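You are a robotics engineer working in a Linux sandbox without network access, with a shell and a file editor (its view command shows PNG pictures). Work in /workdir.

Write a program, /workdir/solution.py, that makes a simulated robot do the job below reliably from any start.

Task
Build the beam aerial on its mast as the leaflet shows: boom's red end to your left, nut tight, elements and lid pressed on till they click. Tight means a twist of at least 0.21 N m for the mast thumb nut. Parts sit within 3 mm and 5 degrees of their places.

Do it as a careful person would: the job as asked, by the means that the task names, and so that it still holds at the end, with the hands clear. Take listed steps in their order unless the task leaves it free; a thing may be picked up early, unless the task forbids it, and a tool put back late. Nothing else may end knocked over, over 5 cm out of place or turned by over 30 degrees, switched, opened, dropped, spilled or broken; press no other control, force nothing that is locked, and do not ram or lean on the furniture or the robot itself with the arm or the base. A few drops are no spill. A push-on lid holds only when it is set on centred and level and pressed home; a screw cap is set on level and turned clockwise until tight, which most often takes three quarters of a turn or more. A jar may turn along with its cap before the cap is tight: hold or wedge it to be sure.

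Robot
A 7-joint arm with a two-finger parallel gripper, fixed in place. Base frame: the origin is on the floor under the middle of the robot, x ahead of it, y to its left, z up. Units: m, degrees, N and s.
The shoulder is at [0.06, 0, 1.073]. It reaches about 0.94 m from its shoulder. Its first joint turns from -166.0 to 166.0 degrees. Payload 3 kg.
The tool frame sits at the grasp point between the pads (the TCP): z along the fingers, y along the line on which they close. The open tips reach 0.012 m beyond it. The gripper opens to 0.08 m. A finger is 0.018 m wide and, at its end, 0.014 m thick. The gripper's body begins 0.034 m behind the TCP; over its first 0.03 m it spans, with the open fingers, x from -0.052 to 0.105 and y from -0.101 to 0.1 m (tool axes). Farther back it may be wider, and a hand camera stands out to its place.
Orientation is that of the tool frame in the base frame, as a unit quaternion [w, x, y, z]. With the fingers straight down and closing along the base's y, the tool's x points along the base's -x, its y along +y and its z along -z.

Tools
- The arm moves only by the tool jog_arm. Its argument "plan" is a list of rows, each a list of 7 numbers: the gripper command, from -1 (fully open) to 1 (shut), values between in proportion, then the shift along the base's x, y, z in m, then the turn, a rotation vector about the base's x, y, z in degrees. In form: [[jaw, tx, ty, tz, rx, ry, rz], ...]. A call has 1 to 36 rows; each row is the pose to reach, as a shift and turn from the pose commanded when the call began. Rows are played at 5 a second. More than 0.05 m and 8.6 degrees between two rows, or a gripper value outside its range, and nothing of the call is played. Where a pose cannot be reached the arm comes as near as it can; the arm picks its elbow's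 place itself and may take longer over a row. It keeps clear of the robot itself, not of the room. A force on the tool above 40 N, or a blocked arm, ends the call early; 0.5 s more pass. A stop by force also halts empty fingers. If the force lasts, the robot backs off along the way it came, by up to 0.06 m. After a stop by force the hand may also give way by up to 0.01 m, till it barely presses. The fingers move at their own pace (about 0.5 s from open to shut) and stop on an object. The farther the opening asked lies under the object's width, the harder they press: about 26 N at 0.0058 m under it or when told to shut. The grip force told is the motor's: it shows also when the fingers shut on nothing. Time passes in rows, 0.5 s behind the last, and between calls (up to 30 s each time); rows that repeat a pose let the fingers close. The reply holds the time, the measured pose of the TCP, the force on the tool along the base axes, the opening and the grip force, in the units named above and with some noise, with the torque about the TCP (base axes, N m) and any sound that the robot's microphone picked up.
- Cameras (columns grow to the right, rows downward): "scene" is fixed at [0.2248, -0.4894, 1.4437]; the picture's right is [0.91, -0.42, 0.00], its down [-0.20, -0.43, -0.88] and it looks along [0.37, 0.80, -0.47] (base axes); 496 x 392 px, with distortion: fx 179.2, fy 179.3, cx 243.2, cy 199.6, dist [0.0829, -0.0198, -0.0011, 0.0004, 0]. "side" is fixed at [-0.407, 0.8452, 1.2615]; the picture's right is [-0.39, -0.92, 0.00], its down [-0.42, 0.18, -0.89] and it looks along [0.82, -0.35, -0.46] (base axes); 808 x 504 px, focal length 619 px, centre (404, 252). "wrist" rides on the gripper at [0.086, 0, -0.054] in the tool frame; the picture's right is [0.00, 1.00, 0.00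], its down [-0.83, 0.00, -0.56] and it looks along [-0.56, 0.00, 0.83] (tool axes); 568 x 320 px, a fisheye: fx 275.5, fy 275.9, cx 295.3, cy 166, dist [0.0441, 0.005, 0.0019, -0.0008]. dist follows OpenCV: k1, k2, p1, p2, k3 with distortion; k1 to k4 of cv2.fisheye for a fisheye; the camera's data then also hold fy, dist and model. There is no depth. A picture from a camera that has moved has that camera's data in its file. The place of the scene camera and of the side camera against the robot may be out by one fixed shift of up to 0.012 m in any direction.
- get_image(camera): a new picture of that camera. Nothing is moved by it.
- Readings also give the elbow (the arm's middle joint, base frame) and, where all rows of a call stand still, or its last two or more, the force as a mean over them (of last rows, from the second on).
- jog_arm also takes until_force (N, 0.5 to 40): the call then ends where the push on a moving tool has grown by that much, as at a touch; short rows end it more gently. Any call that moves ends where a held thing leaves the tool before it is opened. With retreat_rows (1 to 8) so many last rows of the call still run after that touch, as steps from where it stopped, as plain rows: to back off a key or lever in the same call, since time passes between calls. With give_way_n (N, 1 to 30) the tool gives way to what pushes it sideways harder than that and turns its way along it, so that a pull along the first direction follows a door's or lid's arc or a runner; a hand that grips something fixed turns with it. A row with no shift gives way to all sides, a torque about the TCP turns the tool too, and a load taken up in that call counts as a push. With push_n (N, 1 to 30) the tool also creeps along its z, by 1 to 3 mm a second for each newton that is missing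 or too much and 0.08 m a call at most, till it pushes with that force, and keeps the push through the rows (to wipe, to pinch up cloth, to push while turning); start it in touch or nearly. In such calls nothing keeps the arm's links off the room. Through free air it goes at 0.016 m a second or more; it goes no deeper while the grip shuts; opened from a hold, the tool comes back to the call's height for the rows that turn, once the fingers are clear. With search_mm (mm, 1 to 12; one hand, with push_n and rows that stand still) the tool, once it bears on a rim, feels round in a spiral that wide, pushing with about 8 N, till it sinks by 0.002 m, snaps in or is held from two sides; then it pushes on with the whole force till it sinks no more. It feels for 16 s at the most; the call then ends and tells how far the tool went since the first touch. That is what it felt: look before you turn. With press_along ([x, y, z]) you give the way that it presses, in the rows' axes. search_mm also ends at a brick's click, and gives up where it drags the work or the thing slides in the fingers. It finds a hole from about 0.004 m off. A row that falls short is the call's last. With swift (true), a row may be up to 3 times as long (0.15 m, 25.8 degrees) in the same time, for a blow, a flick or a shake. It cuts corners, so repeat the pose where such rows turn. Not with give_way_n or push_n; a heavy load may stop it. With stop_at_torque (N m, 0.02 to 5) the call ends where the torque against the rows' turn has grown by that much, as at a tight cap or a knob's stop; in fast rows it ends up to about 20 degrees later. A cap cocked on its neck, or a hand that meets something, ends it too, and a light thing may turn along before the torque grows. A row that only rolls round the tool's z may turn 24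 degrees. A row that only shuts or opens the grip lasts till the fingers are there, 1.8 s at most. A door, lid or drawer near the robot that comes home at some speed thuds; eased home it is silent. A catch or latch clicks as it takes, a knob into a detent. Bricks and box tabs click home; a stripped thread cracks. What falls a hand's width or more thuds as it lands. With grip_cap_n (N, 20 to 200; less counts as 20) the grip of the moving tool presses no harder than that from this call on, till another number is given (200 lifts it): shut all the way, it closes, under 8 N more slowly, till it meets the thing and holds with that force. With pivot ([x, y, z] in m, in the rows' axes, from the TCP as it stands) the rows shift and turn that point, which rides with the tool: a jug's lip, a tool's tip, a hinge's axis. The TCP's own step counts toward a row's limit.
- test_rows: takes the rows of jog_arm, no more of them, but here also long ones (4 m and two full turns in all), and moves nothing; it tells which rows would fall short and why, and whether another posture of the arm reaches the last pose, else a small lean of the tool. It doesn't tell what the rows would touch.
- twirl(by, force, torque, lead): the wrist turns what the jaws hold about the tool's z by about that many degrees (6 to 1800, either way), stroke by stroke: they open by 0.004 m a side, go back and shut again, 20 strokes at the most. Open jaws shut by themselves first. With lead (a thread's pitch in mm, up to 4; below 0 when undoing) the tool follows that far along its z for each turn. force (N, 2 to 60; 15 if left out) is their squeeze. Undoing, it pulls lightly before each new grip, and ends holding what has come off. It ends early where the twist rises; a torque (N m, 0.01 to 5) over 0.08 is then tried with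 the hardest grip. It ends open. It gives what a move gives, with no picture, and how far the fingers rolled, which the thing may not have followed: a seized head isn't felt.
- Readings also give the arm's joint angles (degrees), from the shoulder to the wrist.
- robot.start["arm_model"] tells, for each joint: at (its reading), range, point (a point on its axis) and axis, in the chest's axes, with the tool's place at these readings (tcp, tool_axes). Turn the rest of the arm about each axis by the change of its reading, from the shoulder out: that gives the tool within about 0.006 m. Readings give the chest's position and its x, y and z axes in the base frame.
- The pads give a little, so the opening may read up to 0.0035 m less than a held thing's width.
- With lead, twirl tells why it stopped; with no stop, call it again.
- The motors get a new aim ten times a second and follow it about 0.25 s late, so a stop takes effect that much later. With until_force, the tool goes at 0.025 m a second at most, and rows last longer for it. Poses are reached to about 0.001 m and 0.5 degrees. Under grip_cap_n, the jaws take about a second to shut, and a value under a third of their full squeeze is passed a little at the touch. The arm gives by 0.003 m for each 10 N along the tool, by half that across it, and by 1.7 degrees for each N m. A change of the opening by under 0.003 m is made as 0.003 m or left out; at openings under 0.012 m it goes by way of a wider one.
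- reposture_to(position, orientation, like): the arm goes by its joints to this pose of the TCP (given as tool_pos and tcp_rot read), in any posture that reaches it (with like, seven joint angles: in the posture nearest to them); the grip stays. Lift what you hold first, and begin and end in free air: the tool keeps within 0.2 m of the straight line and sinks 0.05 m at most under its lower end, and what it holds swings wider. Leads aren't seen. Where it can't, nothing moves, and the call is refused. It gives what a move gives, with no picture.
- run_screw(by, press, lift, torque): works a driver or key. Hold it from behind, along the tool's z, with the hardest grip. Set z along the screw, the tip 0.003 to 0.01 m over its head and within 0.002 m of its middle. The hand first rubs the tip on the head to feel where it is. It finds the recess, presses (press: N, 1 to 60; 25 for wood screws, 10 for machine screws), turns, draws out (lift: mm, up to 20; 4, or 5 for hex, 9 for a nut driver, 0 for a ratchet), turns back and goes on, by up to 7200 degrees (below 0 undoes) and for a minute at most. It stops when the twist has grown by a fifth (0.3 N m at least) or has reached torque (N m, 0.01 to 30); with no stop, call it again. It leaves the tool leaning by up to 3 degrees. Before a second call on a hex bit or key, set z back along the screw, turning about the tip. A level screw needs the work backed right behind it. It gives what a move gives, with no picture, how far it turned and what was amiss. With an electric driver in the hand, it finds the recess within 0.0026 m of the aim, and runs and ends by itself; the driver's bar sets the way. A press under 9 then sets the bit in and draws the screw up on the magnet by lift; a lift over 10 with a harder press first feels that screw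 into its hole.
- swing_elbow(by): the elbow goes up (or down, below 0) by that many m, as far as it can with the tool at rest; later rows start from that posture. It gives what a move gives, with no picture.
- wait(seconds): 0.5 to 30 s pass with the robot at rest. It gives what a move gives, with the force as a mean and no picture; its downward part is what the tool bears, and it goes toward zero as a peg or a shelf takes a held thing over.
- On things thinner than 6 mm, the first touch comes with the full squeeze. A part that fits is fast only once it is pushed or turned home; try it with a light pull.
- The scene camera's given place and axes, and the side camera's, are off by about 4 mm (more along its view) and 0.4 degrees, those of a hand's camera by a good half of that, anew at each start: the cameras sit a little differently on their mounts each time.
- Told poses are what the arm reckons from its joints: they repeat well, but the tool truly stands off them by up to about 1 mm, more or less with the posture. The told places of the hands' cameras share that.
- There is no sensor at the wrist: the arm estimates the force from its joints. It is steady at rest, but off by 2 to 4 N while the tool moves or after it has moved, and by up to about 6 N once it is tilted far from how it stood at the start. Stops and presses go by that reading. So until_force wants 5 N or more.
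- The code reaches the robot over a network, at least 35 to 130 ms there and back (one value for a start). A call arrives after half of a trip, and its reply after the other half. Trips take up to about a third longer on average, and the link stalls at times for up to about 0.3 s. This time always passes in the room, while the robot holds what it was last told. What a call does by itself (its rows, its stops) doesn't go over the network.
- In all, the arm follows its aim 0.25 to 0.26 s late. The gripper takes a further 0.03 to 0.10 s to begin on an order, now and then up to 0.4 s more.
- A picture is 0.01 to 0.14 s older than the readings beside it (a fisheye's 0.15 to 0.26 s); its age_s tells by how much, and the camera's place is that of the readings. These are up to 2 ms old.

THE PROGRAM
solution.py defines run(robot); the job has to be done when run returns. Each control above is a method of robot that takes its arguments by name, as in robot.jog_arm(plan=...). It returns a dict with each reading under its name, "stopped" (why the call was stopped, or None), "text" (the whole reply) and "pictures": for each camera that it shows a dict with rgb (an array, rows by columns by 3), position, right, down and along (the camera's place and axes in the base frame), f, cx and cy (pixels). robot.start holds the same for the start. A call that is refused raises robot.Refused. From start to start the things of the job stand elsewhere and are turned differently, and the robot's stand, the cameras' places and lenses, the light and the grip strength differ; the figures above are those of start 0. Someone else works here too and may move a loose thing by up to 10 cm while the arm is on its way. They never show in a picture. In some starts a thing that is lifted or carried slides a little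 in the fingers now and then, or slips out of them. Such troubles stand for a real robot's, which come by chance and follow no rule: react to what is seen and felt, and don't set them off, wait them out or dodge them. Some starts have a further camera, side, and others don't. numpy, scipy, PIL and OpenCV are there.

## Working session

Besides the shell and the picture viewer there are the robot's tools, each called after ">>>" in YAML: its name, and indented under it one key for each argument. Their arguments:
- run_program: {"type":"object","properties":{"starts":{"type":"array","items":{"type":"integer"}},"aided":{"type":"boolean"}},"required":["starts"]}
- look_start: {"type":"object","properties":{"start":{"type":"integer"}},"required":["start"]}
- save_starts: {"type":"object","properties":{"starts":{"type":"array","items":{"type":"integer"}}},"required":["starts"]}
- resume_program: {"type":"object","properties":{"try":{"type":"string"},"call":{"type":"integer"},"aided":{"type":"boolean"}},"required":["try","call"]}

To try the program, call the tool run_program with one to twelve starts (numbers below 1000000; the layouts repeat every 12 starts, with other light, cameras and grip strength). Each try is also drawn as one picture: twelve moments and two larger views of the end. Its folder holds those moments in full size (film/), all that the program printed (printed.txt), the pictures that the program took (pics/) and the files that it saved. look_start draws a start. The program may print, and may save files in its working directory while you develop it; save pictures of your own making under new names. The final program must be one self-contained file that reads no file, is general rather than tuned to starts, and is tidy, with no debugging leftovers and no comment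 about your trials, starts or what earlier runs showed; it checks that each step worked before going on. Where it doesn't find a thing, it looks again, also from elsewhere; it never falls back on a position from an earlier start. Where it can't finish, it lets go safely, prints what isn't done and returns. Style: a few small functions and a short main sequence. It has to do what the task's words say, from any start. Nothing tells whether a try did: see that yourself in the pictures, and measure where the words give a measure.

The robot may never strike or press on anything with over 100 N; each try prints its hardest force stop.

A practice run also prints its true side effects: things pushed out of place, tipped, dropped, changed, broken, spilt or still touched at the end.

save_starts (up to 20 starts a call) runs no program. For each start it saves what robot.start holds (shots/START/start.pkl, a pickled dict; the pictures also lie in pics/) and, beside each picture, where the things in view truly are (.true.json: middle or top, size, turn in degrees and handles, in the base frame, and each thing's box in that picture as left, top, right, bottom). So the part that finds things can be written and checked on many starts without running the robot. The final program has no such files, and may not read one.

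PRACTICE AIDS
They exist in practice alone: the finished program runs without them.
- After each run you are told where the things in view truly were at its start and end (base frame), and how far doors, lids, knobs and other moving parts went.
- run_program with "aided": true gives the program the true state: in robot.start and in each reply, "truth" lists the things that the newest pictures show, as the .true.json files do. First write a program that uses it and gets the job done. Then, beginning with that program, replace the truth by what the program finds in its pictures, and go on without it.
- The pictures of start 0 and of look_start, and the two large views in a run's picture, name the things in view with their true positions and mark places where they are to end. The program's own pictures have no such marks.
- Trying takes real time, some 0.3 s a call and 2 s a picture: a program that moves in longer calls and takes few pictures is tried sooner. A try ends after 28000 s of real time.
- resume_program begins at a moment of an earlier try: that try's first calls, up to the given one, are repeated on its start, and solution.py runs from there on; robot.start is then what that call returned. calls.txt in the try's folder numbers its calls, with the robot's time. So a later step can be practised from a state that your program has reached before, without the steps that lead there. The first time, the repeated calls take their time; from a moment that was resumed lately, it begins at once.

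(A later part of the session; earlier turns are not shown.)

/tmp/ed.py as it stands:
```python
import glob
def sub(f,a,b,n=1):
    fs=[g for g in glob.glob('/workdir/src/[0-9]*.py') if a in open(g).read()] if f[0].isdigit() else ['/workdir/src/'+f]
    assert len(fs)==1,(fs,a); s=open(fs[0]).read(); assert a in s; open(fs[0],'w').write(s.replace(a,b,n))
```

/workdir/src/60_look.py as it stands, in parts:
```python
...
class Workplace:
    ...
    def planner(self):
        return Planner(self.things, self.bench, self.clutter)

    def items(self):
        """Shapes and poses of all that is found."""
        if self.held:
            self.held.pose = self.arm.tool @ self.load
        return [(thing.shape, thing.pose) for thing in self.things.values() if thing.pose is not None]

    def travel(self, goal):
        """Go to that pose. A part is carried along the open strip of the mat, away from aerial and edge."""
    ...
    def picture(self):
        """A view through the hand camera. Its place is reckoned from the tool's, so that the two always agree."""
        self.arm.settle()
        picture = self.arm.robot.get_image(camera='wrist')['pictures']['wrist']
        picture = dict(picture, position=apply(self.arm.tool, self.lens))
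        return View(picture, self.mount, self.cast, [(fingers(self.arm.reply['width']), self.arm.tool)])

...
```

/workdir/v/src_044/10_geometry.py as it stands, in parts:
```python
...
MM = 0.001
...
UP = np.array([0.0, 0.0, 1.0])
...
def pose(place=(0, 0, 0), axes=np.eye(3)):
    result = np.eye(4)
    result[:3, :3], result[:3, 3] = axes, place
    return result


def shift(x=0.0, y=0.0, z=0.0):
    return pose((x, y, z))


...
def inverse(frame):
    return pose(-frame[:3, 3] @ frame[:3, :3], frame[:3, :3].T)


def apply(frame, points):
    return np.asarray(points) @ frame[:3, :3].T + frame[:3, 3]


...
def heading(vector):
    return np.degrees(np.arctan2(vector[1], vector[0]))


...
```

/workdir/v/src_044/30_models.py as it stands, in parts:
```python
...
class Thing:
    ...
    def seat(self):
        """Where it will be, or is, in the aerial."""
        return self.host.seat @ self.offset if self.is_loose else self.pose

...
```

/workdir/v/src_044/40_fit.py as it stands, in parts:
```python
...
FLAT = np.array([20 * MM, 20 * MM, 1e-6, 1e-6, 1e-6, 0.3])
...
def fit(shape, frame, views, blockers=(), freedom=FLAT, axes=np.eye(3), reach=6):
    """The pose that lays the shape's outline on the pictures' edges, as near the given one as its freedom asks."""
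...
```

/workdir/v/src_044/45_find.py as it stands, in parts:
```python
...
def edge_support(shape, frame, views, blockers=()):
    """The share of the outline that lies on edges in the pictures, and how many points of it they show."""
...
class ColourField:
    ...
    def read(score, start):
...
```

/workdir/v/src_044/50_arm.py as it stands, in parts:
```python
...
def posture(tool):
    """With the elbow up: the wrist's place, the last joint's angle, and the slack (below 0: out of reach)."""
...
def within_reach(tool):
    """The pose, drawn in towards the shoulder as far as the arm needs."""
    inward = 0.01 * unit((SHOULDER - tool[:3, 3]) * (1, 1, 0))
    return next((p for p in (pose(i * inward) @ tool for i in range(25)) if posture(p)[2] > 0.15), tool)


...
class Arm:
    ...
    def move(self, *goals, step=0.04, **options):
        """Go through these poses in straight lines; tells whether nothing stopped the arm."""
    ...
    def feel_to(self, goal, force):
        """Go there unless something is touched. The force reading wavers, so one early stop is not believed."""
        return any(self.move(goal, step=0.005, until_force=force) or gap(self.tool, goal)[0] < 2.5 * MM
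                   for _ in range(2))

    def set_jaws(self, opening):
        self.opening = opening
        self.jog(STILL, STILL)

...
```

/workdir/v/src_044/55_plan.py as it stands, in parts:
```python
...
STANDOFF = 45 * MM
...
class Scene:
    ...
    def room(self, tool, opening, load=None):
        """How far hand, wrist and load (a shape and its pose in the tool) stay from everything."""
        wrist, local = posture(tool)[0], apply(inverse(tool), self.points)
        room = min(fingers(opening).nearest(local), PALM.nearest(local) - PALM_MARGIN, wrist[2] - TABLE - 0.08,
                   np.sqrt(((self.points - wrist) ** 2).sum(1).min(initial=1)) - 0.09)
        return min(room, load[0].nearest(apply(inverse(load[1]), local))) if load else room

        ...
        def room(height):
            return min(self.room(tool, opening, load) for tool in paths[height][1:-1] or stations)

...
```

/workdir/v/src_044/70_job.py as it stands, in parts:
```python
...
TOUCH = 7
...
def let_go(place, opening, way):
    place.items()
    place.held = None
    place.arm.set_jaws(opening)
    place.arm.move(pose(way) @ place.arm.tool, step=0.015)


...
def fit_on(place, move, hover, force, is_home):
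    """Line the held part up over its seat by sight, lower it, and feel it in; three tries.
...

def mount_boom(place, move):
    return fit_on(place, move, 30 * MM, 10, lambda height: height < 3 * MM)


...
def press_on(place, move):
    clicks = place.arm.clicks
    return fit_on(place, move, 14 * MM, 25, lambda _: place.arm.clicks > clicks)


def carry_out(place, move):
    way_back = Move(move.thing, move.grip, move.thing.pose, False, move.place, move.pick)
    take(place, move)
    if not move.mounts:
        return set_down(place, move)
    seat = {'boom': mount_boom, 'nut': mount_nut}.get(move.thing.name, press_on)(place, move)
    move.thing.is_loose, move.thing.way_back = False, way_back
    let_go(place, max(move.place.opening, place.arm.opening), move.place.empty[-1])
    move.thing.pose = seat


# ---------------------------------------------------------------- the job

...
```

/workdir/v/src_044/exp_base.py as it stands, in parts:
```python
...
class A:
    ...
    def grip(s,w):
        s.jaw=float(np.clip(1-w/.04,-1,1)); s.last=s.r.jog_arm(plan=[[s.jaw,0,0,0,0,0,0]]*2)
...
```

```bash
cd /workdir && for r in 043_start212 043_start259 042_start50; do echo $r; grep -E "move .* MOUNT|refit boom|search|touch" runs/$r/trace.txt | sed -n '1,34p' | cut -c1-120; done | head -110
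```

```text
043_start212
43 95 move boom MOUNT 0 lean 0 0 w15 a216.0 open 29 29 cost 0.0 0.0
46 102 refit boom 0.95 228.40 [-0.5 -0.8 -0. ][ 0. -0. -0.]
51 108 refit boom 0.91 110.00 [ 0.4 -0.1 -0. ][ 0.  -0.   0.1]
55 114 refit boom 0.86 110.00 [-0.  -0.1 -0.3][ 0.   0.1 -0. ]
58 116 refit boom 0.88 110.00 [-0.  0. -0.][-0.  0.  0.]
60 121 touch boom 9.5mm
61 139 search boom -0.3mm 0.1mm [-1.   0.5 -1.3] None 
82 173 move nut MOUNT 0 lean 0 0 w27 a80.0 open 41 41 cost 0.0 0.0
94 192 refit boom 0.63 223.20 [ 0.   0.3 -0. ][0.  0.  0.7]
97 194 refit boom 0.56 140.00 [-0.   0.1  0. ][-0.  -0.   0.1]
99 198 touch nut 6.4mm
100 202 search nut 6.2mm 0.8mm [ 0.   0.  -0.1] None  it sank and bears again, or is h
154 486 move white MOUNT 0 lean -5 -5 w20 a189.0 open 34 34 cost 0.0 1.4
166 506 refit boom 0.62 291.00 [ 0.1  0.  -0. ][-0. -0. -0.]
169 509 refit boom 0.74 271.20 [-0.2  0.2  0. ][-0.  0. -0.]
171 512 touch white 10.0mm
172 518 search white 0.8mm -0.1mm [-2.2 -0.2 -1. ] snap  it sank and bears again, or is h
174 520 move black MOUNT 0 lean 0 0 w32 a198.0 open 46 38 cost 0.0 1.4
186 537 refit boom 0.54 314.00 [-0.  0.  0.][ 0.  -0.   0.5]
189 540 refit boom 0.68 236.00 [-0.3  0.2  0. ][-0.  0. -0.]
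191 544 touch black 1.8mm
192 550 search black 0.1mm -0.2mm [-0.2 -0.3 -1.1] snap  it sank and bears again, or is h
250 640 move red MOUNT 0 lean 0 0 w20 a198.0 open 34 23 cost 0.0 1.9
262 661 refit boom 0.53 302.60 [ 0.5 -0.2  0. ][-0.  0. -0.]
265 664 refit boom 0.63 236.60 [-0.4  0.3  0. ][-0.  0. -0.]
267 667 touch red 1.8mm
268 674 search red 0.2mm -0.1mm [ 0.  -0.2 -1.2] snap  it sank and bears again, or is h
307 732 move orange MOUNT 0 lean 0 0 w20 a198.0 open 34 23 cost 0.0 1.9
319 752 refit boom 0.56 312.00 [ 0.2 -0.5  0. ][-0.   0.  -0.1]
322 754 refit boom 0.65 245.00 [0.1 0.2 0. ][-0. -0.  0.]
324 757 touch orange 10.3mm
325 764 search orange 0.5mm 0.3mm [-0.2 -0.3 -1.1] snap  it sank and bears again, or is h
327 766 move yellow MOUNT 0 lean 0 0 w20 a198.0 open 34 23 cost 0.0 1.9
339 784 refit boom 0.57 288.00 [0.2 0.1 0. ][-0. -0. -0.]
043_start259
61 120 move boom MOUNT 0 lean 0 0 w15 a216.0 open 29 29 cost 0.0 0.0
64 124 refit boom 0.51 242.40 [-0.1 -0.  -0. ][-0.  0. -0.]
69 130 refit boom 0.74 124.00 [0.4 0.2 0. ][-0. -0.  0.]
73 136 refit boom 0.76 123.00 [-0.   0.  -0.2][-0.  0.  0.]
76 138 refit boom 0.81 123.00 [ 0.1  0.1 -0. ][-0.  -0.1 -0. ]
78 143 touch boom 0.1mm
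79 154 search boom -0.2mm -0.4mm [-0.7 -1.  -0.4] None  it sank and bears again, or is h
81 157 move nut MOUNT 0 lean 0 0 w27 a80.0 open 41 41 cost 0.0 0.0
93 174 refit boom 0.39 204.00 [-0.8  0.8 -0. ][-0.   0.  -0.7]
96 176 refit boom 0.46 138.00 [-0.1  0.2  0. ][-0.   0.  -0.2]
98 180 touch nut 6.2mm
99 183 search nut 6.1mm 1.4mm [ 0.  -0.1 -0.1] None  it sank and bears again, or is h
129 397 move white MOUNT 0 lean -15 -15 w20 a167.0 open 34 34 cost 0.0 1.2
142 420 refit boom 0.57 295.40 [-0.1  0.5  0. ][-0.   0.  -0.2]
145 423 refit boom 0.64 276.60 [ 0.2 -0.3  0. ][ 0.  0. -0.]
147 426 touch white 2.1mm
148 433 search white 0.7mm 0.2mm [-0.3 -0.4 -1.1] snap  it sank and bears again, or is h
150 436 move black MOUNT 0 lean 0 0 w32 a198.0 open 46 38 cost 0.0 1.4
162 452 refit boom 0.52 323.20 [-0.3 -0.3  0. ][-0.  0. -0.]
165 455 refit boom 0.42 246.00 [ 0.2 -0.2  0. ][0. 0. 0.]
167 458 touch black 1.1mm
168 465 search black -0.3mm 0.2mm [ 0.3 -0.5 -1.1] snap  it sank and bears again, or is h
208 535 move red MOUNT 0 lean 0 0 w20 a198.0 open 34 23 cost 0.0 1.9
220 554 refit boom 0.48 326.20 [-0.5 -0.2  0. ][0.  0.  0.2]
223 557 refit boom 0.47 243.40 [-0.2  0.4  0. ][-0.  0.  0.]
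225 560 touch red 1.7mm
226 565 search red 0.5mm -0.6mm [ 0.2  0.2 -1.2] snap  it sank and bears again, or is h
307 705 move orange MOUNT 0 lean 0 0 w20 a198.0 open 34 23 cost 0.0 1.9
319 725 refit boom 0.42 325.40 [0.6 0.  0. ][-0.  0. -0.]
322 728 refit boom 0.46 258.80 [ 0.7 -0.   0. ][-0. -0. -0.]
324 731 touch orange 11.1mm
325 734 search orange 0.9mm 0.2mm [  0.   -0.6 -10.3] snap  it sank and bears again, or is h
364 795 move yellow MOUNT 0 lean 0 0 w20 a198.0 open 34 23 cost 0.0 1.9
376 815 refit boom 0.42 284.80 [-0.4  0.1  0. ][-0. -0.  0.]
042_start50
43 93 move boom MOUNT 0 lean 0 0 w15 a216.0 open 29 29 cost 0.0 0.0
47 102 refit boom 0.85 232.40 [-0.6  0.2 -0. ][ 0.  -0.   0.1]
73 141 move boom MOUNT 0 lean 0 0 w15 a216.0 open 29 29 cost 0.0 0.0
76 168 refit boom 0.87 234.40 [-0.4  0.1 -0. ][-0.  -0.   0.1]
81 173 refit boom 0.86 119.00 [ 0.1  0.2 -0. ][ 0. -0. -0.]
85 179 refit boom 0.87 118.00 [-0.1  0.  -0. ][-0.   0.2  0. ]
88 182 refit boom 0.85 119.00 [-0.   0.1  0. ][-0.  0.  0.]
90 186 touch boom 0.6mm
91 204 search boom -0.2mm -0.6mm [-1.  -0.4 -1.4] None 
93 206 move nut MOUNT 0 lean 0 0 w27 a80.0 open 41 41 cost 0.0 0.0
105 228 refit boom 0.91 176.00 [-0.4 -0.3  0. ][0.  0.  1.1]
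108 230 refit boom 0.83 137.00 [0.5 0.1 0. ][0. 0. 0.]
110 233 touch nut 5.9mm
111 238 search nut 5.8mm 0.5mm [ 0.   0.  -0.1] None  it sank and bears again, or is h
140 606 move white MOUNT 0 lean -10 -10 w20 a175.0 open 34 34 cost 0.0 1.3
152 624 refit boom 0.70 283.00 [0.1 0.6 0. ][-0.  0.  0.]
155 627 refit boom 0.69 270.80 [0.2 0.2 0. ][-0.   0.  -0.1]
157 630 touch white 11.2mm
158 634 search white 0.4mm -0.2mm [ -0.5  -1.4 -10.5] snap  it sank and bears again, or is h
160 636 move black MOUNT 0 lean 10 10 w32 a179.0 open 42 38 cost 0.0 1.3
173 658 refit boom 0.71 272.40 [-0.6 -1.9  0. ][ 0.  0. -0.]
176 660 refit boom 0.68 200.40 [ 0.  -0.4  0. ][ 0.   0.  -0.1]
178 664 touch black 1.3mm
179 668 search black -0.2mm 0.1mm [-0.3 -0.7 -1.2] snap  it sank and bears again, or is h
237 759 move red MOUNT 0 lean 0 0 w20 a198.0 open 34 23 cost 0.0 1.9
249 781 refit boom 0.69 303.00 [0.2 2.  0. ][ 0.  -0.   0.2]
252 783 refit boom 0.74 234.40 [0.2 0.1 0. ][-0.  0.  0.]
254 787 touch red 1.7mm
255 792 search red 0.2mm 0.3mm [ 0.  -0.4 -1.2] snap  it sank and bears again, or is h
294 849 move orange MOUNT 0 lean 0 0 w20 a198.0 open 34 23 cost 0.0 1.9
306 868 refit boom 0.66 315.40 [ 0.  -0.3  0. ][-0.  0. -0.]
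309 871 refit boom 0.70 244.40 [0.5 0.2 0. ][-0. -0. -0.]
311 875 touch orange 1.7mm
312 882 search orange 0.3mm 0.3mm [-0.3 -0.2 -1.1] snap  it sank and bears again, or is h
```

```bash
cd /workdir && python3 - <<'E'
exec(open('/tmp/ed.py').read())
sub('70_job.py',"""def mount_boom(place, move):
    return fit_on(place, move, 30 * MM, 10, lambda height: height < 3 * MM)
""",'''def undo_drift(place, seat):
    """The boom has play in its saddle, and goes along when the hand feels about: bring it back before letting go."""
    across = apply(inverse(seat), (place.arm.tool @ place.load)[:3, 3])[1]
    place.arm.move(pose(-across * seat[:3, 1]) @ place.arm.tool, step=0.001, until_force=12)
    return seat


def mount_boom(place, move):
    return undo_drift(place, fit_on(place, move, 30 * MM, 10, lambda height: height < 3 * MM))


def square_boom(place, move):
    """Set the boom straight before the nut goes on: pinch it far from the stud, with the jaws on the mast's line."""
    arm, boom, scene = place.arm, move.thing, place.planner.scene(move.thing)
    side = np.sign(move.grip.tool[0, 3])
    tools = (boom.pose @ shift(side * x * MM) @ move.grip.tool for x in (130, -190, 90, -150))
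    tool = next((tool for tool in tools if posture(tool)[2] > 0.1 and scene.room(tool, arm.opening) > 5 * MM), None)
    if tool is not None:
        opening = arm.opening
        place.travel(shift(z=STANDOFF) @ tool)
        if arm.feel_to(tool, TOUCH + 2):
            arm.set_jaws(0.0)
        let_go(place, opening, STANDOFF * UP)
''')
sub('70_job.py',"""    return fit_on(place, move, 14 * MM, 25, lambda _: place.arm.clicks > clicks)
""","""    return undo_drift(place, fit_on(place, move, 14 * MM, 25, lambda _: place.arm.clicks > clicks))
""")
sub('70_job.py',"""    move.thing.pose = seat
""","""    move.thing.pose = seat
    if move.thing.name == 'boom':
        square_boom(place, move)
""")
E
cat > src/x_square.py <<'E'

class _Done(BaseException): pass
def _measure(place, move, tag):
    boom = move.thing; views = []
    for x in (-90, 90):
        place.travel(within_reach(shift(z=0.07) @ boom.pose @ shift(x * MM) @ move.grip.tool)); views.append(place.picture())
    f = fit(boom.shape, boom.pose, views, place.items(), FLAT, reach=14)
    f = fit(boom.shape, f, views, place.items(), FLAT, reach=4)
    y = heading(f[:3, 0]); print(tag, round(y - round(y / 45) * 45, 2), 'mast', round(heading(boom.pose[:3, 0]) - round(y / 45) * 45, 2), round(edge_support(boom.shape, f, views)[0], 2))
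_square = square_boom
def square_boom(place, move):
    _measure(place, move, 'released')
    _square(place, move)
    _measure(place, move, 'pinched')
    raise _Done
_run0 = run
def run(robot):
    try: _run0(robot)
    except _Done: pass
E
./build.sh src/x_square.py
```

```text
1620 solution.py
```

>>> run_program:
  starts: [48,49,50,51,52,53,54,55,56,57,58,59]
  aided: true

```text
start 48: the program ran to its end; ended at 235 s after 126 calls; force stops 0; side effects: none; picture: runs/045_start48/film.png
truly, at the start (base frame, m): aerial boom middle [0.25, 0.528, 0.747], turned -45.0 degrees; mast thumb nut middle [0.513, 0.441, 0.747], turned -72.0 degrees; white reflector element middle [0.395, 0.514, 0.753], turned -51.0 degrees; black dipole element middle [0.266, 0.643, 0.757], turned -42.0 degrees; red director element middle [0.441, 0.353, 0.75], turned 104.0 degrees; orange director element middle [0.15, 0.743, 0.75], turned -179.0 degrees; yellow director element middle [0.341, 0.544, 0.753], turned -58.0 degrees; green director element middle [0.305, 0.778, 0.753], turned -53.0 degrees; blue director element middle [0.422, 0.63, 0.753], turned -39.0 degrees; purple director element middle [0.328, 0.619, 0.753], turned -61.0 degrees; dipole lid middle [0.231, 0.841, 0.746], turned -154.0 degrees; swab tube middle [0.544, 0.262, 0.783], turned -35.0 degrees; flux jar middle [0.605, 0.322, 0.764], turned -35.0 degrees; alcohol bottle middle [0.665, 0.382, 0.789], turned -35.0 degrees
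truly, at the end (base frame, m): aerial boom middle [0.425, 0.685, 0.807], turned -45.0 degrees; mast thumb nut middle [0.513, 0.441, 0.747], turned -72.0 degrees; white reflector element middle [0.395, 0.514, 0.753], turned -51.0 degrees; black dipole element middle [0.266, 0.643, 0.757], turned -42.0 degrees; red director element middle [0.441, 0.353, 0.75], turned 104.0 degrees; orange director element middle [0.15, 0.743, 0.75], turned -179.0 degrees; yellow director element middle [0.341, 0.544, 0.753], turned -58.0 degrees; green director element middle [0.465, 0.483, 0.753], turned 133.0 degrees; blue director element middle [0.452, 0.409, 0.753], turned 74.0 degrees; purple director element middle [0.328, 0.619, 0.753], turned -61.0 degrees; dipole lid middle [0.054, 0.693, 0.746], turned 74.0 degrees; beam aerial leaflet middle [0.582, 0.844, 0.873], turned -34.0 degrees; alcohol bottle middle [0.665, 0.382, 0.789], turned -35.0 degrees; flux jar middle [0.605, 0.322, 0.764], turned -35.0 degrees; swab tube middle [0.544, 0.262, 0.783], turned -35.0 degrees; blue test plug middle [0.152, 0.879, 0.746], turned -45.0 degrees
released 0.54 mast -0.18 0.73
pinched -0.31 mast -0.18 0.75

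start 49: the program ran to its end; ended at 194 s after 101 calls; force stops 0; side effects: none; picture: runs/045_start49/film.png
truly, at the start (base frame, m): aerial boom middle [0.209, 0.469, 0.747], turned -47.0 degrees; mast thumb nut middle [0.511, 0.579, 0.747], turned -6.0 degrees; white reflector element middle [0.356, 0.478, 0.753], turned -56.0 degrees; black dipole element middle [0.251, 0.639, 0.757], turned -35.0 degrees; red director element middle [0.454, 0.343, 0.75], turned -169.0 degrees; orange director element middle [0.208, 0.738, 0.75], turned 50.0 degrees; yellow director element middle [0.346, 0.577, 0.753], turned -42.0 degrees; green director element middle [0.143, 0.653, 0.753], turned -35.0 degrees; blue director element middle [0.415, 0.43, 0.75], turned -38.0 degrees; purple director element middle [0.272, 0.581, 0.753], turned -46.0 degrees; dipole lid middle [0.314, 0.805, 0.746], turned -123.0 degrees; swab tube middle [0.509, 0.226, 0.783], turned -35.0 degrees; flux jar middle [0.569, 0.286, 0.764], turned -35.0 degrees; alcohol bottle middle [0.629, 0.346, 0.789], turned -35.0 degrees
truly, at the end (base frame, m): aerial boom middle [0.39, 0.649, 0.807], turned -45.0 degrees; mast thumb nut middle [0.491, 0.407, 0.747], turned 7.0 degrees; white reflector element middle [0.356, 0.478, 0.753], turned -56.0 degrees; black dipole element middle [0.251, 0.639, 0.757], turned -35.0 degrees; red director element middle [0.454, 0.343, 0.75], turned -169.0 degrees; orange director element middle [0.208, 0.738, 0.75], turned 50.0 degrees; yellow director element middle [0.346, 0.577, 0.753], turned -42.0 degrees; green director element middle [0.143, 0.653, 0.753], turned -35.0 degrees; blue director element middle [0.415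, 0.43, 0.75], turned -38.0 degrees; purple director element middle [0.272, 0.581, 0.753], turned -46.0 degrees; dipole lid middle [0.267, 0.499, 0.746], turned -44.0 degrees; beam aerial leaflet middle [0.563, 0.769, 0.873], turned -43.0 degrees; alcohol bottle middle [0.629, 0.346, 0.789], turned -35.0 degrees; flux jar middle [0.569, 0.286, 0.764], turned -35.0 degrees; swab tube middle [0.509, 0.226, 0.783], turned -35.0 degrees; blue test plug middle [0.116, 0.843, 0.746], turned -45.0 degrees
released 0.91 mast 0.13 0.91
pinched 0.11 mast 0.13 0.91

start 50: the program ran to its end; ended at 157 s after 82 calls; force stops 0; side effects: none; picture: runs/045_start50/film.png
truly, at the start (base frame, m): aerial boom middle [0.211, 0.464, 0.747], turned -43.0 degrees; mast thumb nut middle [0.589, 0.503, 0.747], turned -138.0 degrees; white reflector element middle [0.343, 0.484, 0.753], turned -49.0 degrees; black dipole element middle [0.244, 0.607, 0.757], turned -42.0 degrees; red director element middle [0.461, 0.324, 0.75], turned 53.0 degrees; orange director element middle [0.088, 0.728, 0.75], turned 13.0 degrees; yellow director element middle [0.363, 0.586, 0.753], turned -52.0 degrees; green director element middle [0.248, 0.735, 0.75], turned -13.0 degrees; blue director element middle [0.471, 0.437, 0.75], turned -148.0 degrees; purple director element middle [0.268, 0.56, 0.753], turned -52.0 degrees; dipole lid middle [0.154, 0.778, 0.746], turned -152.0 degrees; blue test lead middle [0.013, 0.777, 0.743]
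truly, at the end (base frame, m): aerial boom middle [0.39, 0.649, 0.807], turned -45.0 degrees; mast thumb nut middle [0.589, 0.503, 0.747], turned -138.0 degrees; white reflector element middle [0.343, 0.484, 0.753], turned -49.0 degrees; black dipole element middle [0.244, 0.607, 0.757], turned -42.0 degrees; red director element middle [0.461, 0.324, 0.75], turned 53.0 degrees; orange director element middle [0.088, 0.728, 0.75], turned 13.0 degrees; yellow director element middle [0.363, 0.586, 0.753], turned -52.0 degrees; green director element middle [0.18, 0.662, 0.75], turned 164.0 degrees; blue director element middle [0.471, 0.437, 0.75], turned -148.0 degrees; purple director element middle [0.268, 0.56, 0.753], turned -52.0 degrees; dipole lid middle [0.154, 0.778, 0.746], turned -152.0 degrees; beam aerial leaflet middle [0.492, 0.791, 0.873], turned -29.0 degrees; alcohol bottle middle [0.629, 0.346, 0.789], turned -35.0 degrees; flux jar middle [0.569, 0.286, 0.764], turned -35.0 degrees; swab tube middle [0.509, 0.226, 0.783], turned -35.0 degrees; blue test plug middle [0.116, 0.843, 0.746], turned -45.0 degrees
released 1.09 mast -0.12 0.87
pinched 0.03 mast -0.12 0.88

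start 51: the program ran to its end; ended at 180 s after 99 calls; force stops 0; side effects: none; picture: runs/045_start51/film.png
truly, at the start (base frame, m): aerial boom middle [0.32, 0.425, 0.747], turned -41.0 degrees; mast thumb nut middle [0.667, 0.496, 0.747], turned -88.0 degrees; white reflector element middle [0.538, 0.443, 0.75], turned 145.0 degrees; black dipole element middle [0.376, 0.536, 0.757], turned -40.0 degrees; red director element middle [0.554, 0.306, 0.75], turned 143.0 degrees; orange director element middle [0.251, 0.664, 0.75], turned -48.0 degrees; yellow director element middle [0.469, 0.47, 0.75], turned -31.0 degrees; green director element middle [0.353, 0.628, 0.753], turned -25.0 degrees; blue director element middle [0.539, 0.372, 0.753], turned -42.0 degrees; purple director element middle [0.412, 0.497, 0.753], turned -50.0 degrees; dipole lid middle [0.478, 0.686, 0.746], turned 61.0 degrees; blue test lead middle [0.154, 0.706, 0.743]
truly, at the end (base frame, m): aerial boom middle [0.532, 0.578, 0.807], turned -45.0 degrees; mast thumb nut middle [0.634, 0.34, 0.747], turned -80.0 degrees; white reflector element middle [0.538, 0.443, 0.75], turned 145.0 degrees; black dipole element middle [0.376, 0.536, 0.757], turned -40.0 degrees; red director element middle [0.554, 0.306, 0.75], turned 143.0 degrees; orange director element middle [0.251, 0.664, 0.75], turned -48.0 degrees; yellow director element middle [0.469, 0.47, 0.75], turned -31.0 degrees; green director element middle [0.353, 0.628, 0.753], turned -25.0 degrees; blue director element middle [0.539, 0.372, 0.753], turned -42.0 degrees; purple director element middle [0.412, 0.497, 0.753], turned -50.0 degrees; dipole lid middle [0.269, 0.588, 0.746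], turned -14.0 degrees; beam aerial leaflet middle [0.741, 0.711, 0.873], turned -51.0 degrees; alcohol bottle middle [0.771, 0.276, 0.789], turned -35.0 degrees; flux jar middle [0.711, 0.216, 0.764], turned -35.0 degrees; swab tube middle [0.651, 0.156, 0.783], turned -35.0 degrees; blue test plug middle [0.258, 0.772, 0.746], turned -45.0 degrees
released 0.99 mast -0.21 0.92
pinched -0.15 mast -0.21 0.91

start 52: the program ran to its end; ended at 194 s after 100 calls; force stops 0; side effects: none; picture: runs/045_start52/film.png
truly, at the start (base frame, m): aerial boom middle [0.197, 0.5, 0.747], turned -44.0 degrees; mast thumb nut middle [0.568, 0.599, 0.747], turned 85.0 degrees; white reflector element middle [0.504, 0.482, 0.75], turned 24.0 degrees; black dipole element middle [0.309, 0.611, 0.757], turned 129.0 degrees; red director element middle [0.522, 0.323, 0.75], turned 78.0 degrees; orange director element middle [0.146, 0.675, 0.75], turned 119.0 degrees; yellow director element middle [0.388, 0.514, 0.753], turned -38.0 degrees; green director element middle [0.234, 0.635, 0.753], turned -57.0 degrees; blue director element middle [0.397, 0.43, 0.753], turned -43.0 degrees; purple director element middle [0.302, 0.512, 0.753], turned -28.0 degrees; dipole lid middle [0.414, 0.777, 0.746], turned -106.0 degrees; swab tube middle [0.544, 0.191, 0.783], turned -35.0 degrees; flux jar middle [0.605, 0.251, 0.764], turned -35.0 degrees; alcohol bottle middle [0.665, 0.311, 0.789], turned -35.0 degrees
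truly, at the end (base frame, m): aerial boom middle [0.425, 0.614, 0.807], turned -45.0 degrees; mast thumb nut middle [0.568, 0.599, 0.747], turned 85.0 degrees; white reflector element middle [0.404, 0.28, 0.753], turned 105.0 degrees; black dipole element middle [0.309, 0.611, 0.757], turned 129.0 degrees; red director element middle [0.522, 0.323, 0.75], turned 78.0 degrees; orange director element middle [0.146, 0.675, 0.75], turned 119.0 degrees; yellow director element middle [0.388, 0.514, 0.753], turned -38.0 degrees; green director element middle [0.234, 0.635, 0.753], turned -57.0 degrees; blue director element middle [0.397, 0.43, 0.753], turned -43.0 degrees; purple director element middle [0.302, 0.512, 0.753], turned -28.0 degrees; dipole lid middle [0.47, 0.406, 0.746], turned 164.0 degrees; beam aerial leaflet middle [0.568, 0.848, 0.873], turned -42.0 degrees; alcohol bottle middle [0.665, 0.311, 0.789], turned -35.0 degrees; flux jar middle [0.605, 0.251, 0.764], turned -35.0 degrees; swab tube middle [0.544, 0.191, 0.783], turned -35.0 degrees; blue test plug middle [0.152, 0.808, 0.746], turned -45.0 degrees
released -0.7 mast -0.18 0.88
pinched -0.33 mast -0.18 0.88

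start 53: the program ran to its end; ended at 246 s after 135 calls; force stops 0; side effects: none; picture: runs/045_start53/film.png
truly, at the start (base frame, m): aerial boom middle [0.198, 0.483, 0.747], turned -43.0 degrees; mast thumb nut middle [0.567, 0.433, 0.747], turned 127.0 degrees; white reflector element middle [0.489, 0.57, 0.75], turned 54.0 degrees; black dipole element middle [0.233, 0.611, 0.757], turned -43.0 degrees; red director element middle [0.495, 0.377, 0.75], turned -177.0 degrees; orange director element middle [0.149, 0.785, 0.75], turned -81.0 degrees; yellow director element middle [0.37, 0.601, 0.753], turned -41.0 degrees; green director element middle [0.21, 0.656, 0.753], turned -47.0 degrees; blue director element middle [0.365, 0.44, 0.753], turned -59.0 degrees; purple director element middle [0.275, 0.516, 0.753], turned -70.0 degrees; dipole lid middle [0.303, 0.738, 0.746], turned -20.0 degrees
truly, at the end (base frame, m): aerial boom middle [0.39, 0.649, 0.807], turned -45.0 degrees; mast thumb nut middle [0.567, 0.433, 0.747], turned 127.0 degrees; white reflector element middle [0.387, 0.511, 0.75], turned -76.0 degrees; black dipole element middle [0.233, 0.611, 0.757], turned -43.0 degrees; red director element middle [0.475, 0.297, 0.75], turned -133.0 degrees; orange director element middle [0.12, 0.667, 0.753], turned -165.0 degrees; yellow director element middle [0.414, 0.365, 0.753], turned 160.0 degrees; green director element middle [0.21, 0.656, 0.753], turned -47.0 degrees; blue director element middle [0.365, 0.44, 0.753], turned -59.0 degrees; purple director element middle [0.275, 0.516, 0.753], turned -70.0 degrees; dipole lid middle [0.301, 0.589, 0.746], turned -46.0 degrees; beam aerial leaflet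 middle [0.46, 0.846, 0.873], turned -46.0 degrees; alcohol bottle middle [0.629, 0.346, 0.789], turned -35.0 degrees; flux jar middle [0.569, 0.286, 0.764], turned -35.0 degrees; swab tube middle [0.509, 0.226, 0.783], turned -35.0 degrees; blue test plug middle [0.116, 0.843, 0.746], turned -45.0 degrees
released 1.04 mast -0.02 0.87
pinched -0.13 mast -0.02 0.85

start 54: the program ran to its end; ended at 154 s after 80 calls; force stops 0; side effects: none; picture: runs/045_start54/film.png
truly, at the start (base frame, m): aerial boom middle [0.398, 0.218, 0.747], turned -42.0 degrees; mast thumb nut middle [0.701, 0.306, 0.747], turned -24.0 degrees; white reflector element middle [0.576, 0.179, 0.753], turned -42.0 degrees; black dipole element middle [0.467, 0.349, 0.757], turned -41.0 degrees; red director element middle [0.801, 0.139, 0.75], turned 96.0 degrees; orange director element middle [0.317, 0.43, 0.75], turned -87.0 degrees; yellow director element middle [0.595, 0.3, 0.753], turned -34.0 degrees; green director element middle [0.412, 0.391, 0.753], turned -50.0 degrees; blue director element middle [0.619, 0.13, 0.753], turned -35.0 degrees; purple director element middle [0.487, 0.281, 0.75], turned 149.0 degrees; dipole lid middle [0.516, 0.622, 0.746], turned -148.0 degrees; blue test lead middle [0.225, 0.494, 0.743]; blue test plug middle [0.328, 0.56, 0.746], turned -45.0 degrees; blue test plug middle [0.292, 0.597, 0.746], turned -45.0 degrees; black test plug middle [0.254, 0.635, 0.746], turned -45.0 degrees; black test lead middle [0.151, 0.568, 0.743]
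truly, at the end (base frame, m): aerial boom middle [0.602, 0.367, 0.807], turned -45.0 degrees; mast thumb nut middle [0.691, 0.11, 0.747], turned -3.0 degrees; white reflector element middle [0.576, 0.179, 0.753], turned -42.0 degrees; black dipole element middle [0.467, 0.349, 0.757], turned -41.0 degrees; red director element middle [0.801, 0.139, 0.75], turned 96.0 degrees; orange director element middle [0.317, 0.43, 0.75], turned -87.0 degrees; yellow director element middle [0.595, 0.3, 0.753], turned -34.0 degrees; green director element middle [0.412, 0.391, 0.753], turned -50.0 degrees; blue director element middle [0.619, 0.13, 0.753], turned -35.0 degrees; purple director element middle [0.487, 0.281, 0.75], turned 149.0 degrees; dipole lid middle [0.516, 0.622, 0.746], turned -148.0 degrees; beam aerial leaflet middle [0.814, 0.461, 0.873], turned -61.0 degrees; alcohol bottle middle [0.841, 0.064, 0.789], turned -35.0 degrees; flux jar middle [0.781, 0.004, 0.764], turned -35.0 degrees; swab tube middle [0.721, -0.057, 0.783], turned -35.0 degrees
released -1.12 mast 0.1 0.71
pinched 0.16 mast 0.1 0.72

start 55: the program ran to its end; ended at 195 s after 99 calls; force stops 0; side effects: none; picture: runs/045_start55/film.png
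truly, at the start (base frame, m): aerial boom middle [0.408, 0.377, 0.747], turned 3.0 degrees; mast thumb nut middle [0.691, 0.569, 0.747], turned 174.0 degrees; white reflector element middle [0.521, 0.582, 0.753], turned 4.0 degrees; black dipole element middle [0.317, 0.479, 0.757], turned 5.0 degrees; red director element middle [0.666, 0.456, 0.75], turned -166.0 degrees; orange director element middle [0.187, 0.565, 0.75], turned 25.0 degrees; yellow director element middle [0.447, 0.532, 0.75], turned -7.0 degrees; green director element middle [0.248, 0.503, 0.753], turned -2.0 degrees; blue director element middle [0.576, 0.61, 0.753], turned -9.0 degrees; purple director element middle [0.385, 0.495, 0.753], turned -4.0 degrees; dipole lid middle [0.274, 0.75, 0.746], turned -39.0 degrees; blue test lead middle [0.06, 0.458, 0.743]; black test lead middle [-0.045, 0.458, 0.743]; blue test plug middle [0.034, 0.578, 0.746], turned 0.0 degrees; black test plug middle [-0.019, 0.578, 0.746], turned 0.0 degrees; blue test plug middle [0.086, 0.578, 0.746], turned 0.0 degrees
truly, at the end (base frame, m): aerial boom middle [0.417, 0.635, 0.807], turned 0.0 degrees; mast thumb nut middle [0.55, 0.451, 0.747], turned 169.0 degrees; white reflector element middle [0.521, 0.582, 0.753], turned 4.0 degrees; black dipole element middle [0.317, 0.479, 0.757], turned 5.0 degrees; red director element middle [0.666, 0.456, 0.75], turned -166.0 degrees; orange director element middle [0.187, 0.565, 0.75], turned 25.0 degrees; yellow director element middle [0.447, 0.532, 0.75], turned -7.0 degrees; green director element middle [0.248, 0.503, 0.753], turned -2.0 degrees; blue director element middle [0.46, 0.435, 0.753], turned 90.0 degrees; purple director element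 middle [0.385, 0.495, 0.753], turned -4.0 degrees; dipole lid middle [0.274, 0.75, 0.746], turned -39.0 degrees; beam aerial leaflet middle [0.551, 0.823, 0.873], turned -2.0 degrees; alcohol bottle middle [0.8, 0.59, 0.789], turned 10.0 degrees; flux jar middle [0.8, 0.505, 0.764], turned 10.0 degrees; swab tube middle [0.8, 0.42, 0.783], turned 10.0 degrees
released 1.01 mast -0.26 0.66
pinched -0.51 mast -0.26 0.69

start 56: the program ran to its end; ended at 168 s after 81 calls; force stops 0; side effects: none; picture: runs/045_start56/film.png
truly, at the start (base frame, m): aerial boom middle [0.476, 0.293, 0.747], turned -89.0 degrees; mast thumb nut middle [0.767, 0.025, 0.747], turned 46.0 degrees; white reflector element middle [0.63, 0.15, 0.75], turned 83.0 degrees; black dipole element middle [0.619, 0.319, 0.757], turned -93.0 degrees; red director element middle [0.508, -0.006, 0.75], turned 161.0 degrees; orange director element middle [0.665, 0.459, 0.75], turned -46.0 degrees; yellow director element middle [0.555, 0.242, 0.753], turned -99.0 degrees; green director element middle [0.554, 0.397, 0.753], turned -95.0 degrees; blue director element middle [0.642, 0.072, 0.75], turned 85.0 degrees; purple director element middle [0.666, 0.257, 0.75], turned 104.0 degrees; dipole lid middle [0.808, 0.46, 0.746], turned 110.0 degrees
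truly, at the end (base frame, m): aerial boom middle [0.735, 0.233, 0.807], turned -90.0 degrees; mast thumb nut middle [0.767, 0.025, 0.747], turned 46.0 degrees; white reflector element middle [0.63, 0.15, 0.75], turned 83.0 degrees; black dipole element middle [0.619, 0.319, 0.757], turned -93.0 degrees; red director element middle [0.508, -0.006, 0.75], turned 161.0 degrees; orange director element middle [0.665, 0.459, 0.75], turned -46.0 degrees; yellow director element middle [0.555, 0.242, 0.753], turned -99.0 degrees; green director element middle [0.554, 0.397, 0.753], turned -95.0 degrees; blue director element middle [0.642, 0.072, 0.75], turned 85.0 degrees; purple director element middle [0.666, 0.257, 0.75], turned 104.0 degrees; dipole lid middle [0.589, 0.02, 0.746], turned -120.0 degrees; beam aerial leaflet middle [0.927, 0.19, 0.873], turned -92.0 degrees; alcohol bottle middle [0.69, -0.15, 0.789], turned -80.0 degrees; flux jar middle [0.605, -0.15, 0.764], turned -80.0 degrees; swab tube middle [0.52, -0.15, 0.783], turned -80.0 degrees; blue test plug middle [0.678, 0.564, 0.746], turned -90.0 degrees
released -1.06 mast -0.18 0.89
pinched -0.16 mast -0.18 0.91

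start 57: the program ran to its end; ended at 222 s after 124 calls; force stops 0; side effects: none; picture: runs/045_start57/film.png
truly, at the start (base frame, m): aerial boom middle [0.282, 0.437, 0.747], turned -44.0 degrees; mast thumb nut middle [0.483, 0.43, 0.747], turned 135.0 degrees; white reflector element middle [0.468, 0.533, 0.753], turned -43.0 degrees; black dipole element middle [0.339, 0.744, 0.757], turned -35.0 degrees; red director element middle [0.54, 0.355, 0.75], turned -147.0 degrees; orange director element middle [0.131, 0.681, 0.75], turned -88.0 degrees; yellow director element middle [0.273, 0.604, 0.753], turned -50.0 degrees; green director element middle [0.207, 0.626, 0.753], turned -35.0 degrees; blue director element middle [0.54, 0.514, 0.753], turned -66.0 degrees; purple director element middle [0.374, 0.549, 0.75], turned -47.0 degrees; dipole lid middle [0.294, 0.817, 0.746], turned -56.0 degrees; swab tube middle [0.58, 0.226, 0.783], turned -35.0 degrees; flux jar middle [0.64, 0.286, 0.764], turned -35.0 degrees
truly, at the end (base frame, m): aerial boom middle [0.461, 0.65, 0.807], turned -45.0 degrees; mast thumb nut middle [0.483, 0.43, 0.747], turned 135.0 degrees; white reflector element middle [0.468, 0.533, 0.753], turned -43.0 degrees; black dipole element middle [0.395, 0.427, 0.757], turned 44.0 degrees; red director element middle [0.54, 0.355, 0.75], turned -147.0 degrees; orange director element middle [0.131, 0.681, 0.75], turned -88.0 degrees; yellow director element middle [0.273, 0.604, 0.753], turned -50.0 degrees; green director element middle [0.207, 0.626, 0.753], turned -35.0 degrees; blue director element middle [0.562, 0.424, 0.753], turned -136.0 degrees; purple director element middle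 [0.374, 0.549, 0.75], turned -47.0 degrees; dipole lid middle [0.289, 0.535, 0.746], turned 134.0 degrees; beam aerial leaflet middle [0.585, 0.758, 0.873], turned -47.0 degrees; alcohol bottle middle [0.7, 0.346, 0.789], turned -35.0 degrees; flux jar middle [0.64, 0.286, 0.764], turned -35.0 degrees; swab tube middle [0.58, 0.226, 0.783], turned -35.0 degrees; blue test plug middle [0.187, 0.843, 0.746], turned -45.0 degrees
released 1.0 mast 0.16 0.87
pinched -0.09 mast 0.16 0.88

start 58: the program ran to its end; ended at 218 s after 117 calls; force stops 0; side effects: none; picture: runs/045_start58/film.png
truly, at the start (base frame, m): aerial boom middle [0.217, 0.465, 0.747], turned -44.0 degrees; mast thumb nut middle [0.593, 0.543, 0.747], turned 164.0 degrees; white reflector element middle [0.441, 0.54, 0.75], turned 32.0 degrees; black dipole element middle [0.233, 0.624, 0.757], turned -47.0 degrees; red director element middle [0.498, 0.414, 0.75], turned -42.0 degrees; orange director element middle [0.179, 0.725, 0.75], turned 128.0 degrees; yellow director element middle [0.346, 0.622, 0.75], turned 6.0 degrees; green director element middle [0.193, 0.658, 0.753], turned -50.0 degrees; blue director element middle [0.384, 0.431, 0.753], turned -45.0 degrees; purple director element middle [0.286, 0.54, 0.753], turned -23.0 degrees; dipole lid middle [0.291, 0.798, 0.746], turned 70.0 degrees; blue test lead middle [0.013, 0.777, 0.743]
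truly, at the end (base frame, m): aerial boom middle [0.39, 0.649, 0.807], turned -45.0 degrees; mast thumb nut middle [0.593, 0.543, 0.747], turned 164.0 degrees; white reflector element middle [0.38, 0.506, 0.75], turned -72.0 degrees; black dipole element middle [0.233, 0.624, 0.757], turned -47.0 degrees; red director element middle [0.498, 0.414, 0.75], turned -42.0 degrees; orange director element middle [0.179, 0.725, 0.75], turned 128.0 degrees; yellow director element middle [0.424, 0.343, 0.75], turned 16.0 degrees; green director element middle [0.193, 0.658, 0.753], turned -50.0 degrees; blue director element middle [0.384, 0.431, 0.753], turned -45.0 degrees; purple director element middle [0.286, 0.54, 0.753], turned -23.0 degrees; dipole lid middle [0.098, 0.662, 0.746], turned 46.0 degrees; beam aerial leaflet middle [0.63, 0.733, 0.873], turned -38.0 degrees; alcohol bottle middle [0.629, 0.346, 0.789], turned -35.0 degrees; flux jar middle [0.569, 0.286, 0.764], turned -35.0 degrees; swab tube middle [0.509, 0.226, 0.783], turned -35.0 degrees; blue test plug middle [0.116, 0.843, 0.746], turned -45.0 degrees
released 0.04 mast -0.11 0.88
pinched -0.26 mast -0.11 0.87

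start 59: the program ran to its end; ended at 135 s after 62 calls; force stops 0; side effects: none; picture: runs/045_start59/film.png
truly, at the start (base frame, m): aerial boom middle [0.3, 0.393, 0.747], turned -45.0 degrees; mast thumb nut middle [0.691, 0.368, 0.747], turned 30.0 degrees; white reflector element middle [0.459, 0.372, 0.753], turned -49.0 degrees; black dipole element middle [0.363, 0.53, 0.757], turned -55.0 degrees; red director element middle [0.547, 0.278, 0.753], turned -67.0 degrees; orange director element middle [0.222, 0.62, 0.75], turned 100.0 degrees; yellow director element middle [0.417, 0.393, 0.753], turned -44.0 degrees; green director element middle [0.293, 0.552, 0.75], turned 140.0 degrees; blue director element middle [0.512, 0.335, 0.75], turned -56.0 degrees; purple director element middle [0.446, 0.515, 0.753], turned -40.0 degrees; dipole lid middle [0.356, 0.62, 0.746], turned -158.0 degrees; swab tube middle [0.615, 0.12, 0.783], turned -35.0 degrees; flux jar middle [0.675, 0.18, 0.764], turned -35.0 degrees; alcohol bottle middle [0.735, 0.24, 0.789], turned -35.0 degrees
truly, at the end (base frame, m): aerial boom middle [0.496, 0.543, 0.807], turned -45.0 degrees; mast thumb nut middle [0.691, 0.368, 0.747], turned 30.0 degrees; white reflector element middle [0.459, 0.372, 0.753], turned -49.0 degrees; black dipole element middle [0.363, 0.53, 0.757], turned -55.0 degrees; red director element middle [0.547, 0.278, 0.753], turned -67.0 degrees; orange director element middle [0.222, 0.62, 0.75], turned 100.0 degrees; yellow director element middle [0.417, 0.393, 0.753], turned -44.0 degrees; green director element middle [0.293, 0.552, 0.75], turned 140.0 degrees; blue director element middle [0.512, 0.335,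 0.75], turned -56.0 degrees; purple director element middle [0.446, 0.515, 0.753], turned -40.0 degrees; dipole lid middle [0.356, 0.62, 0.746], turned -158.0 degrees; beam aerial leaflet middle [0.6, 0.676, 0.873], turned -28.0 degrees; alcohol bottle middle [0.735, 0.24, 0.789], turned -35.0 degrees; flux jar middle [0.675, 0.18, 0.764], turned -35.0 degrees; swab tube middle [0.615, 0.12, 0.783], turned -35.0 degrees; blue test plug middle [0.222, 0.737, 0.746], turned -45.0 degrees
released -1.03 mast 0.08 0.87
pinched -0.09 mast 0.08 0.9
```

```bash
cd /workdir; ls; grep -n "undo_drift\|square_boom" src/*.py; diff -r v/src_044 src
```

```text
__pycache__
build.sh
pics
resume.sh
runs
shots
solution.py
src
start0
v
src/70_job.py:144:def undo_drift(place, seat):
src/70_job.py:152:    return undo_drift(place, fit_on(place, move, 30 * MM, 10, lambda height: height < 3 * MM))
src/70_job.py:155:def square_boom(place, move):
src/70_job.py:195:    return undo_drift(place, fit_on(place, move, 14 * MM, 25, lambda _: place.arm.clicks > clicks))
src/70_job.py:208:        square_boom(place, move)
src/x_square.py:10:_square = square_boom
src/x_square.py:11:def square_boom(place, move):
diff -r v/src_044/70_job.py src/70_job.py
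143a144,150
> def undo_drift(place, seat):
>     """The boom has play in its saddle, and goes along when the hand feels about: bring it back before letting go."""
>     across = apply(inverse(seat), (place.arm.tool @ place.load)[:3, 3])[1]
>     place.arm.move(pose(-across * seat[:3, 1]) @ place.arm.tool, step=0.001, until_force=12)
>     return seat
> 
> 
145c152,166
<     return fit_on(place, move, 30 * MM, 10, lambda height: height < 3 * MM)
---
>     return undo_drift(place, fit_on(place, move, 30 * MM, 10, lambda height: height < 3 * MM))
> 
> 
> def square_boom(place, move):
>     """Set the boom straight before the nut goes on: pinch it far from the stud, with the jaws on the mast's line."""
>     arm, boom, scene = place.arm, move.thing, place.planner.scene(move.thing)
>     side = np.sign(move.grip.tool[0, 3])
>     tools = (boom.pose @ shift(side * x * MM) @ move.grip.tool for x in (130, -190, 90, -150))
>     tool = next((tool for tool in tools if posture(tool)[2] > 0.1 and scene.room(tool, arm.opening) > 5 * MM), None)
>     if tool is not None:
>         opening = arm.opening
>         place.travel(shift(z=STANDOFF) @ tool)
>         if arm.feel_to(tool, TOUCH + 2):
>             arm.set_jaws(0.0)
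>         let_go(place, opening, STANDOFF * UP)
174c195
<     return fit_on(place, move, 14 * MM, 25, lambda _: place.arm.clicks > clicks)
---
>     return undo_drift(place, fit_on(place, move, 14 * MM, 25, lambda _: place.arm.clicks > clicks))
185a207,208
>     if move.thing.name == 'boom':
>         square_boom(place, move)
Only in src: x_square.py
```

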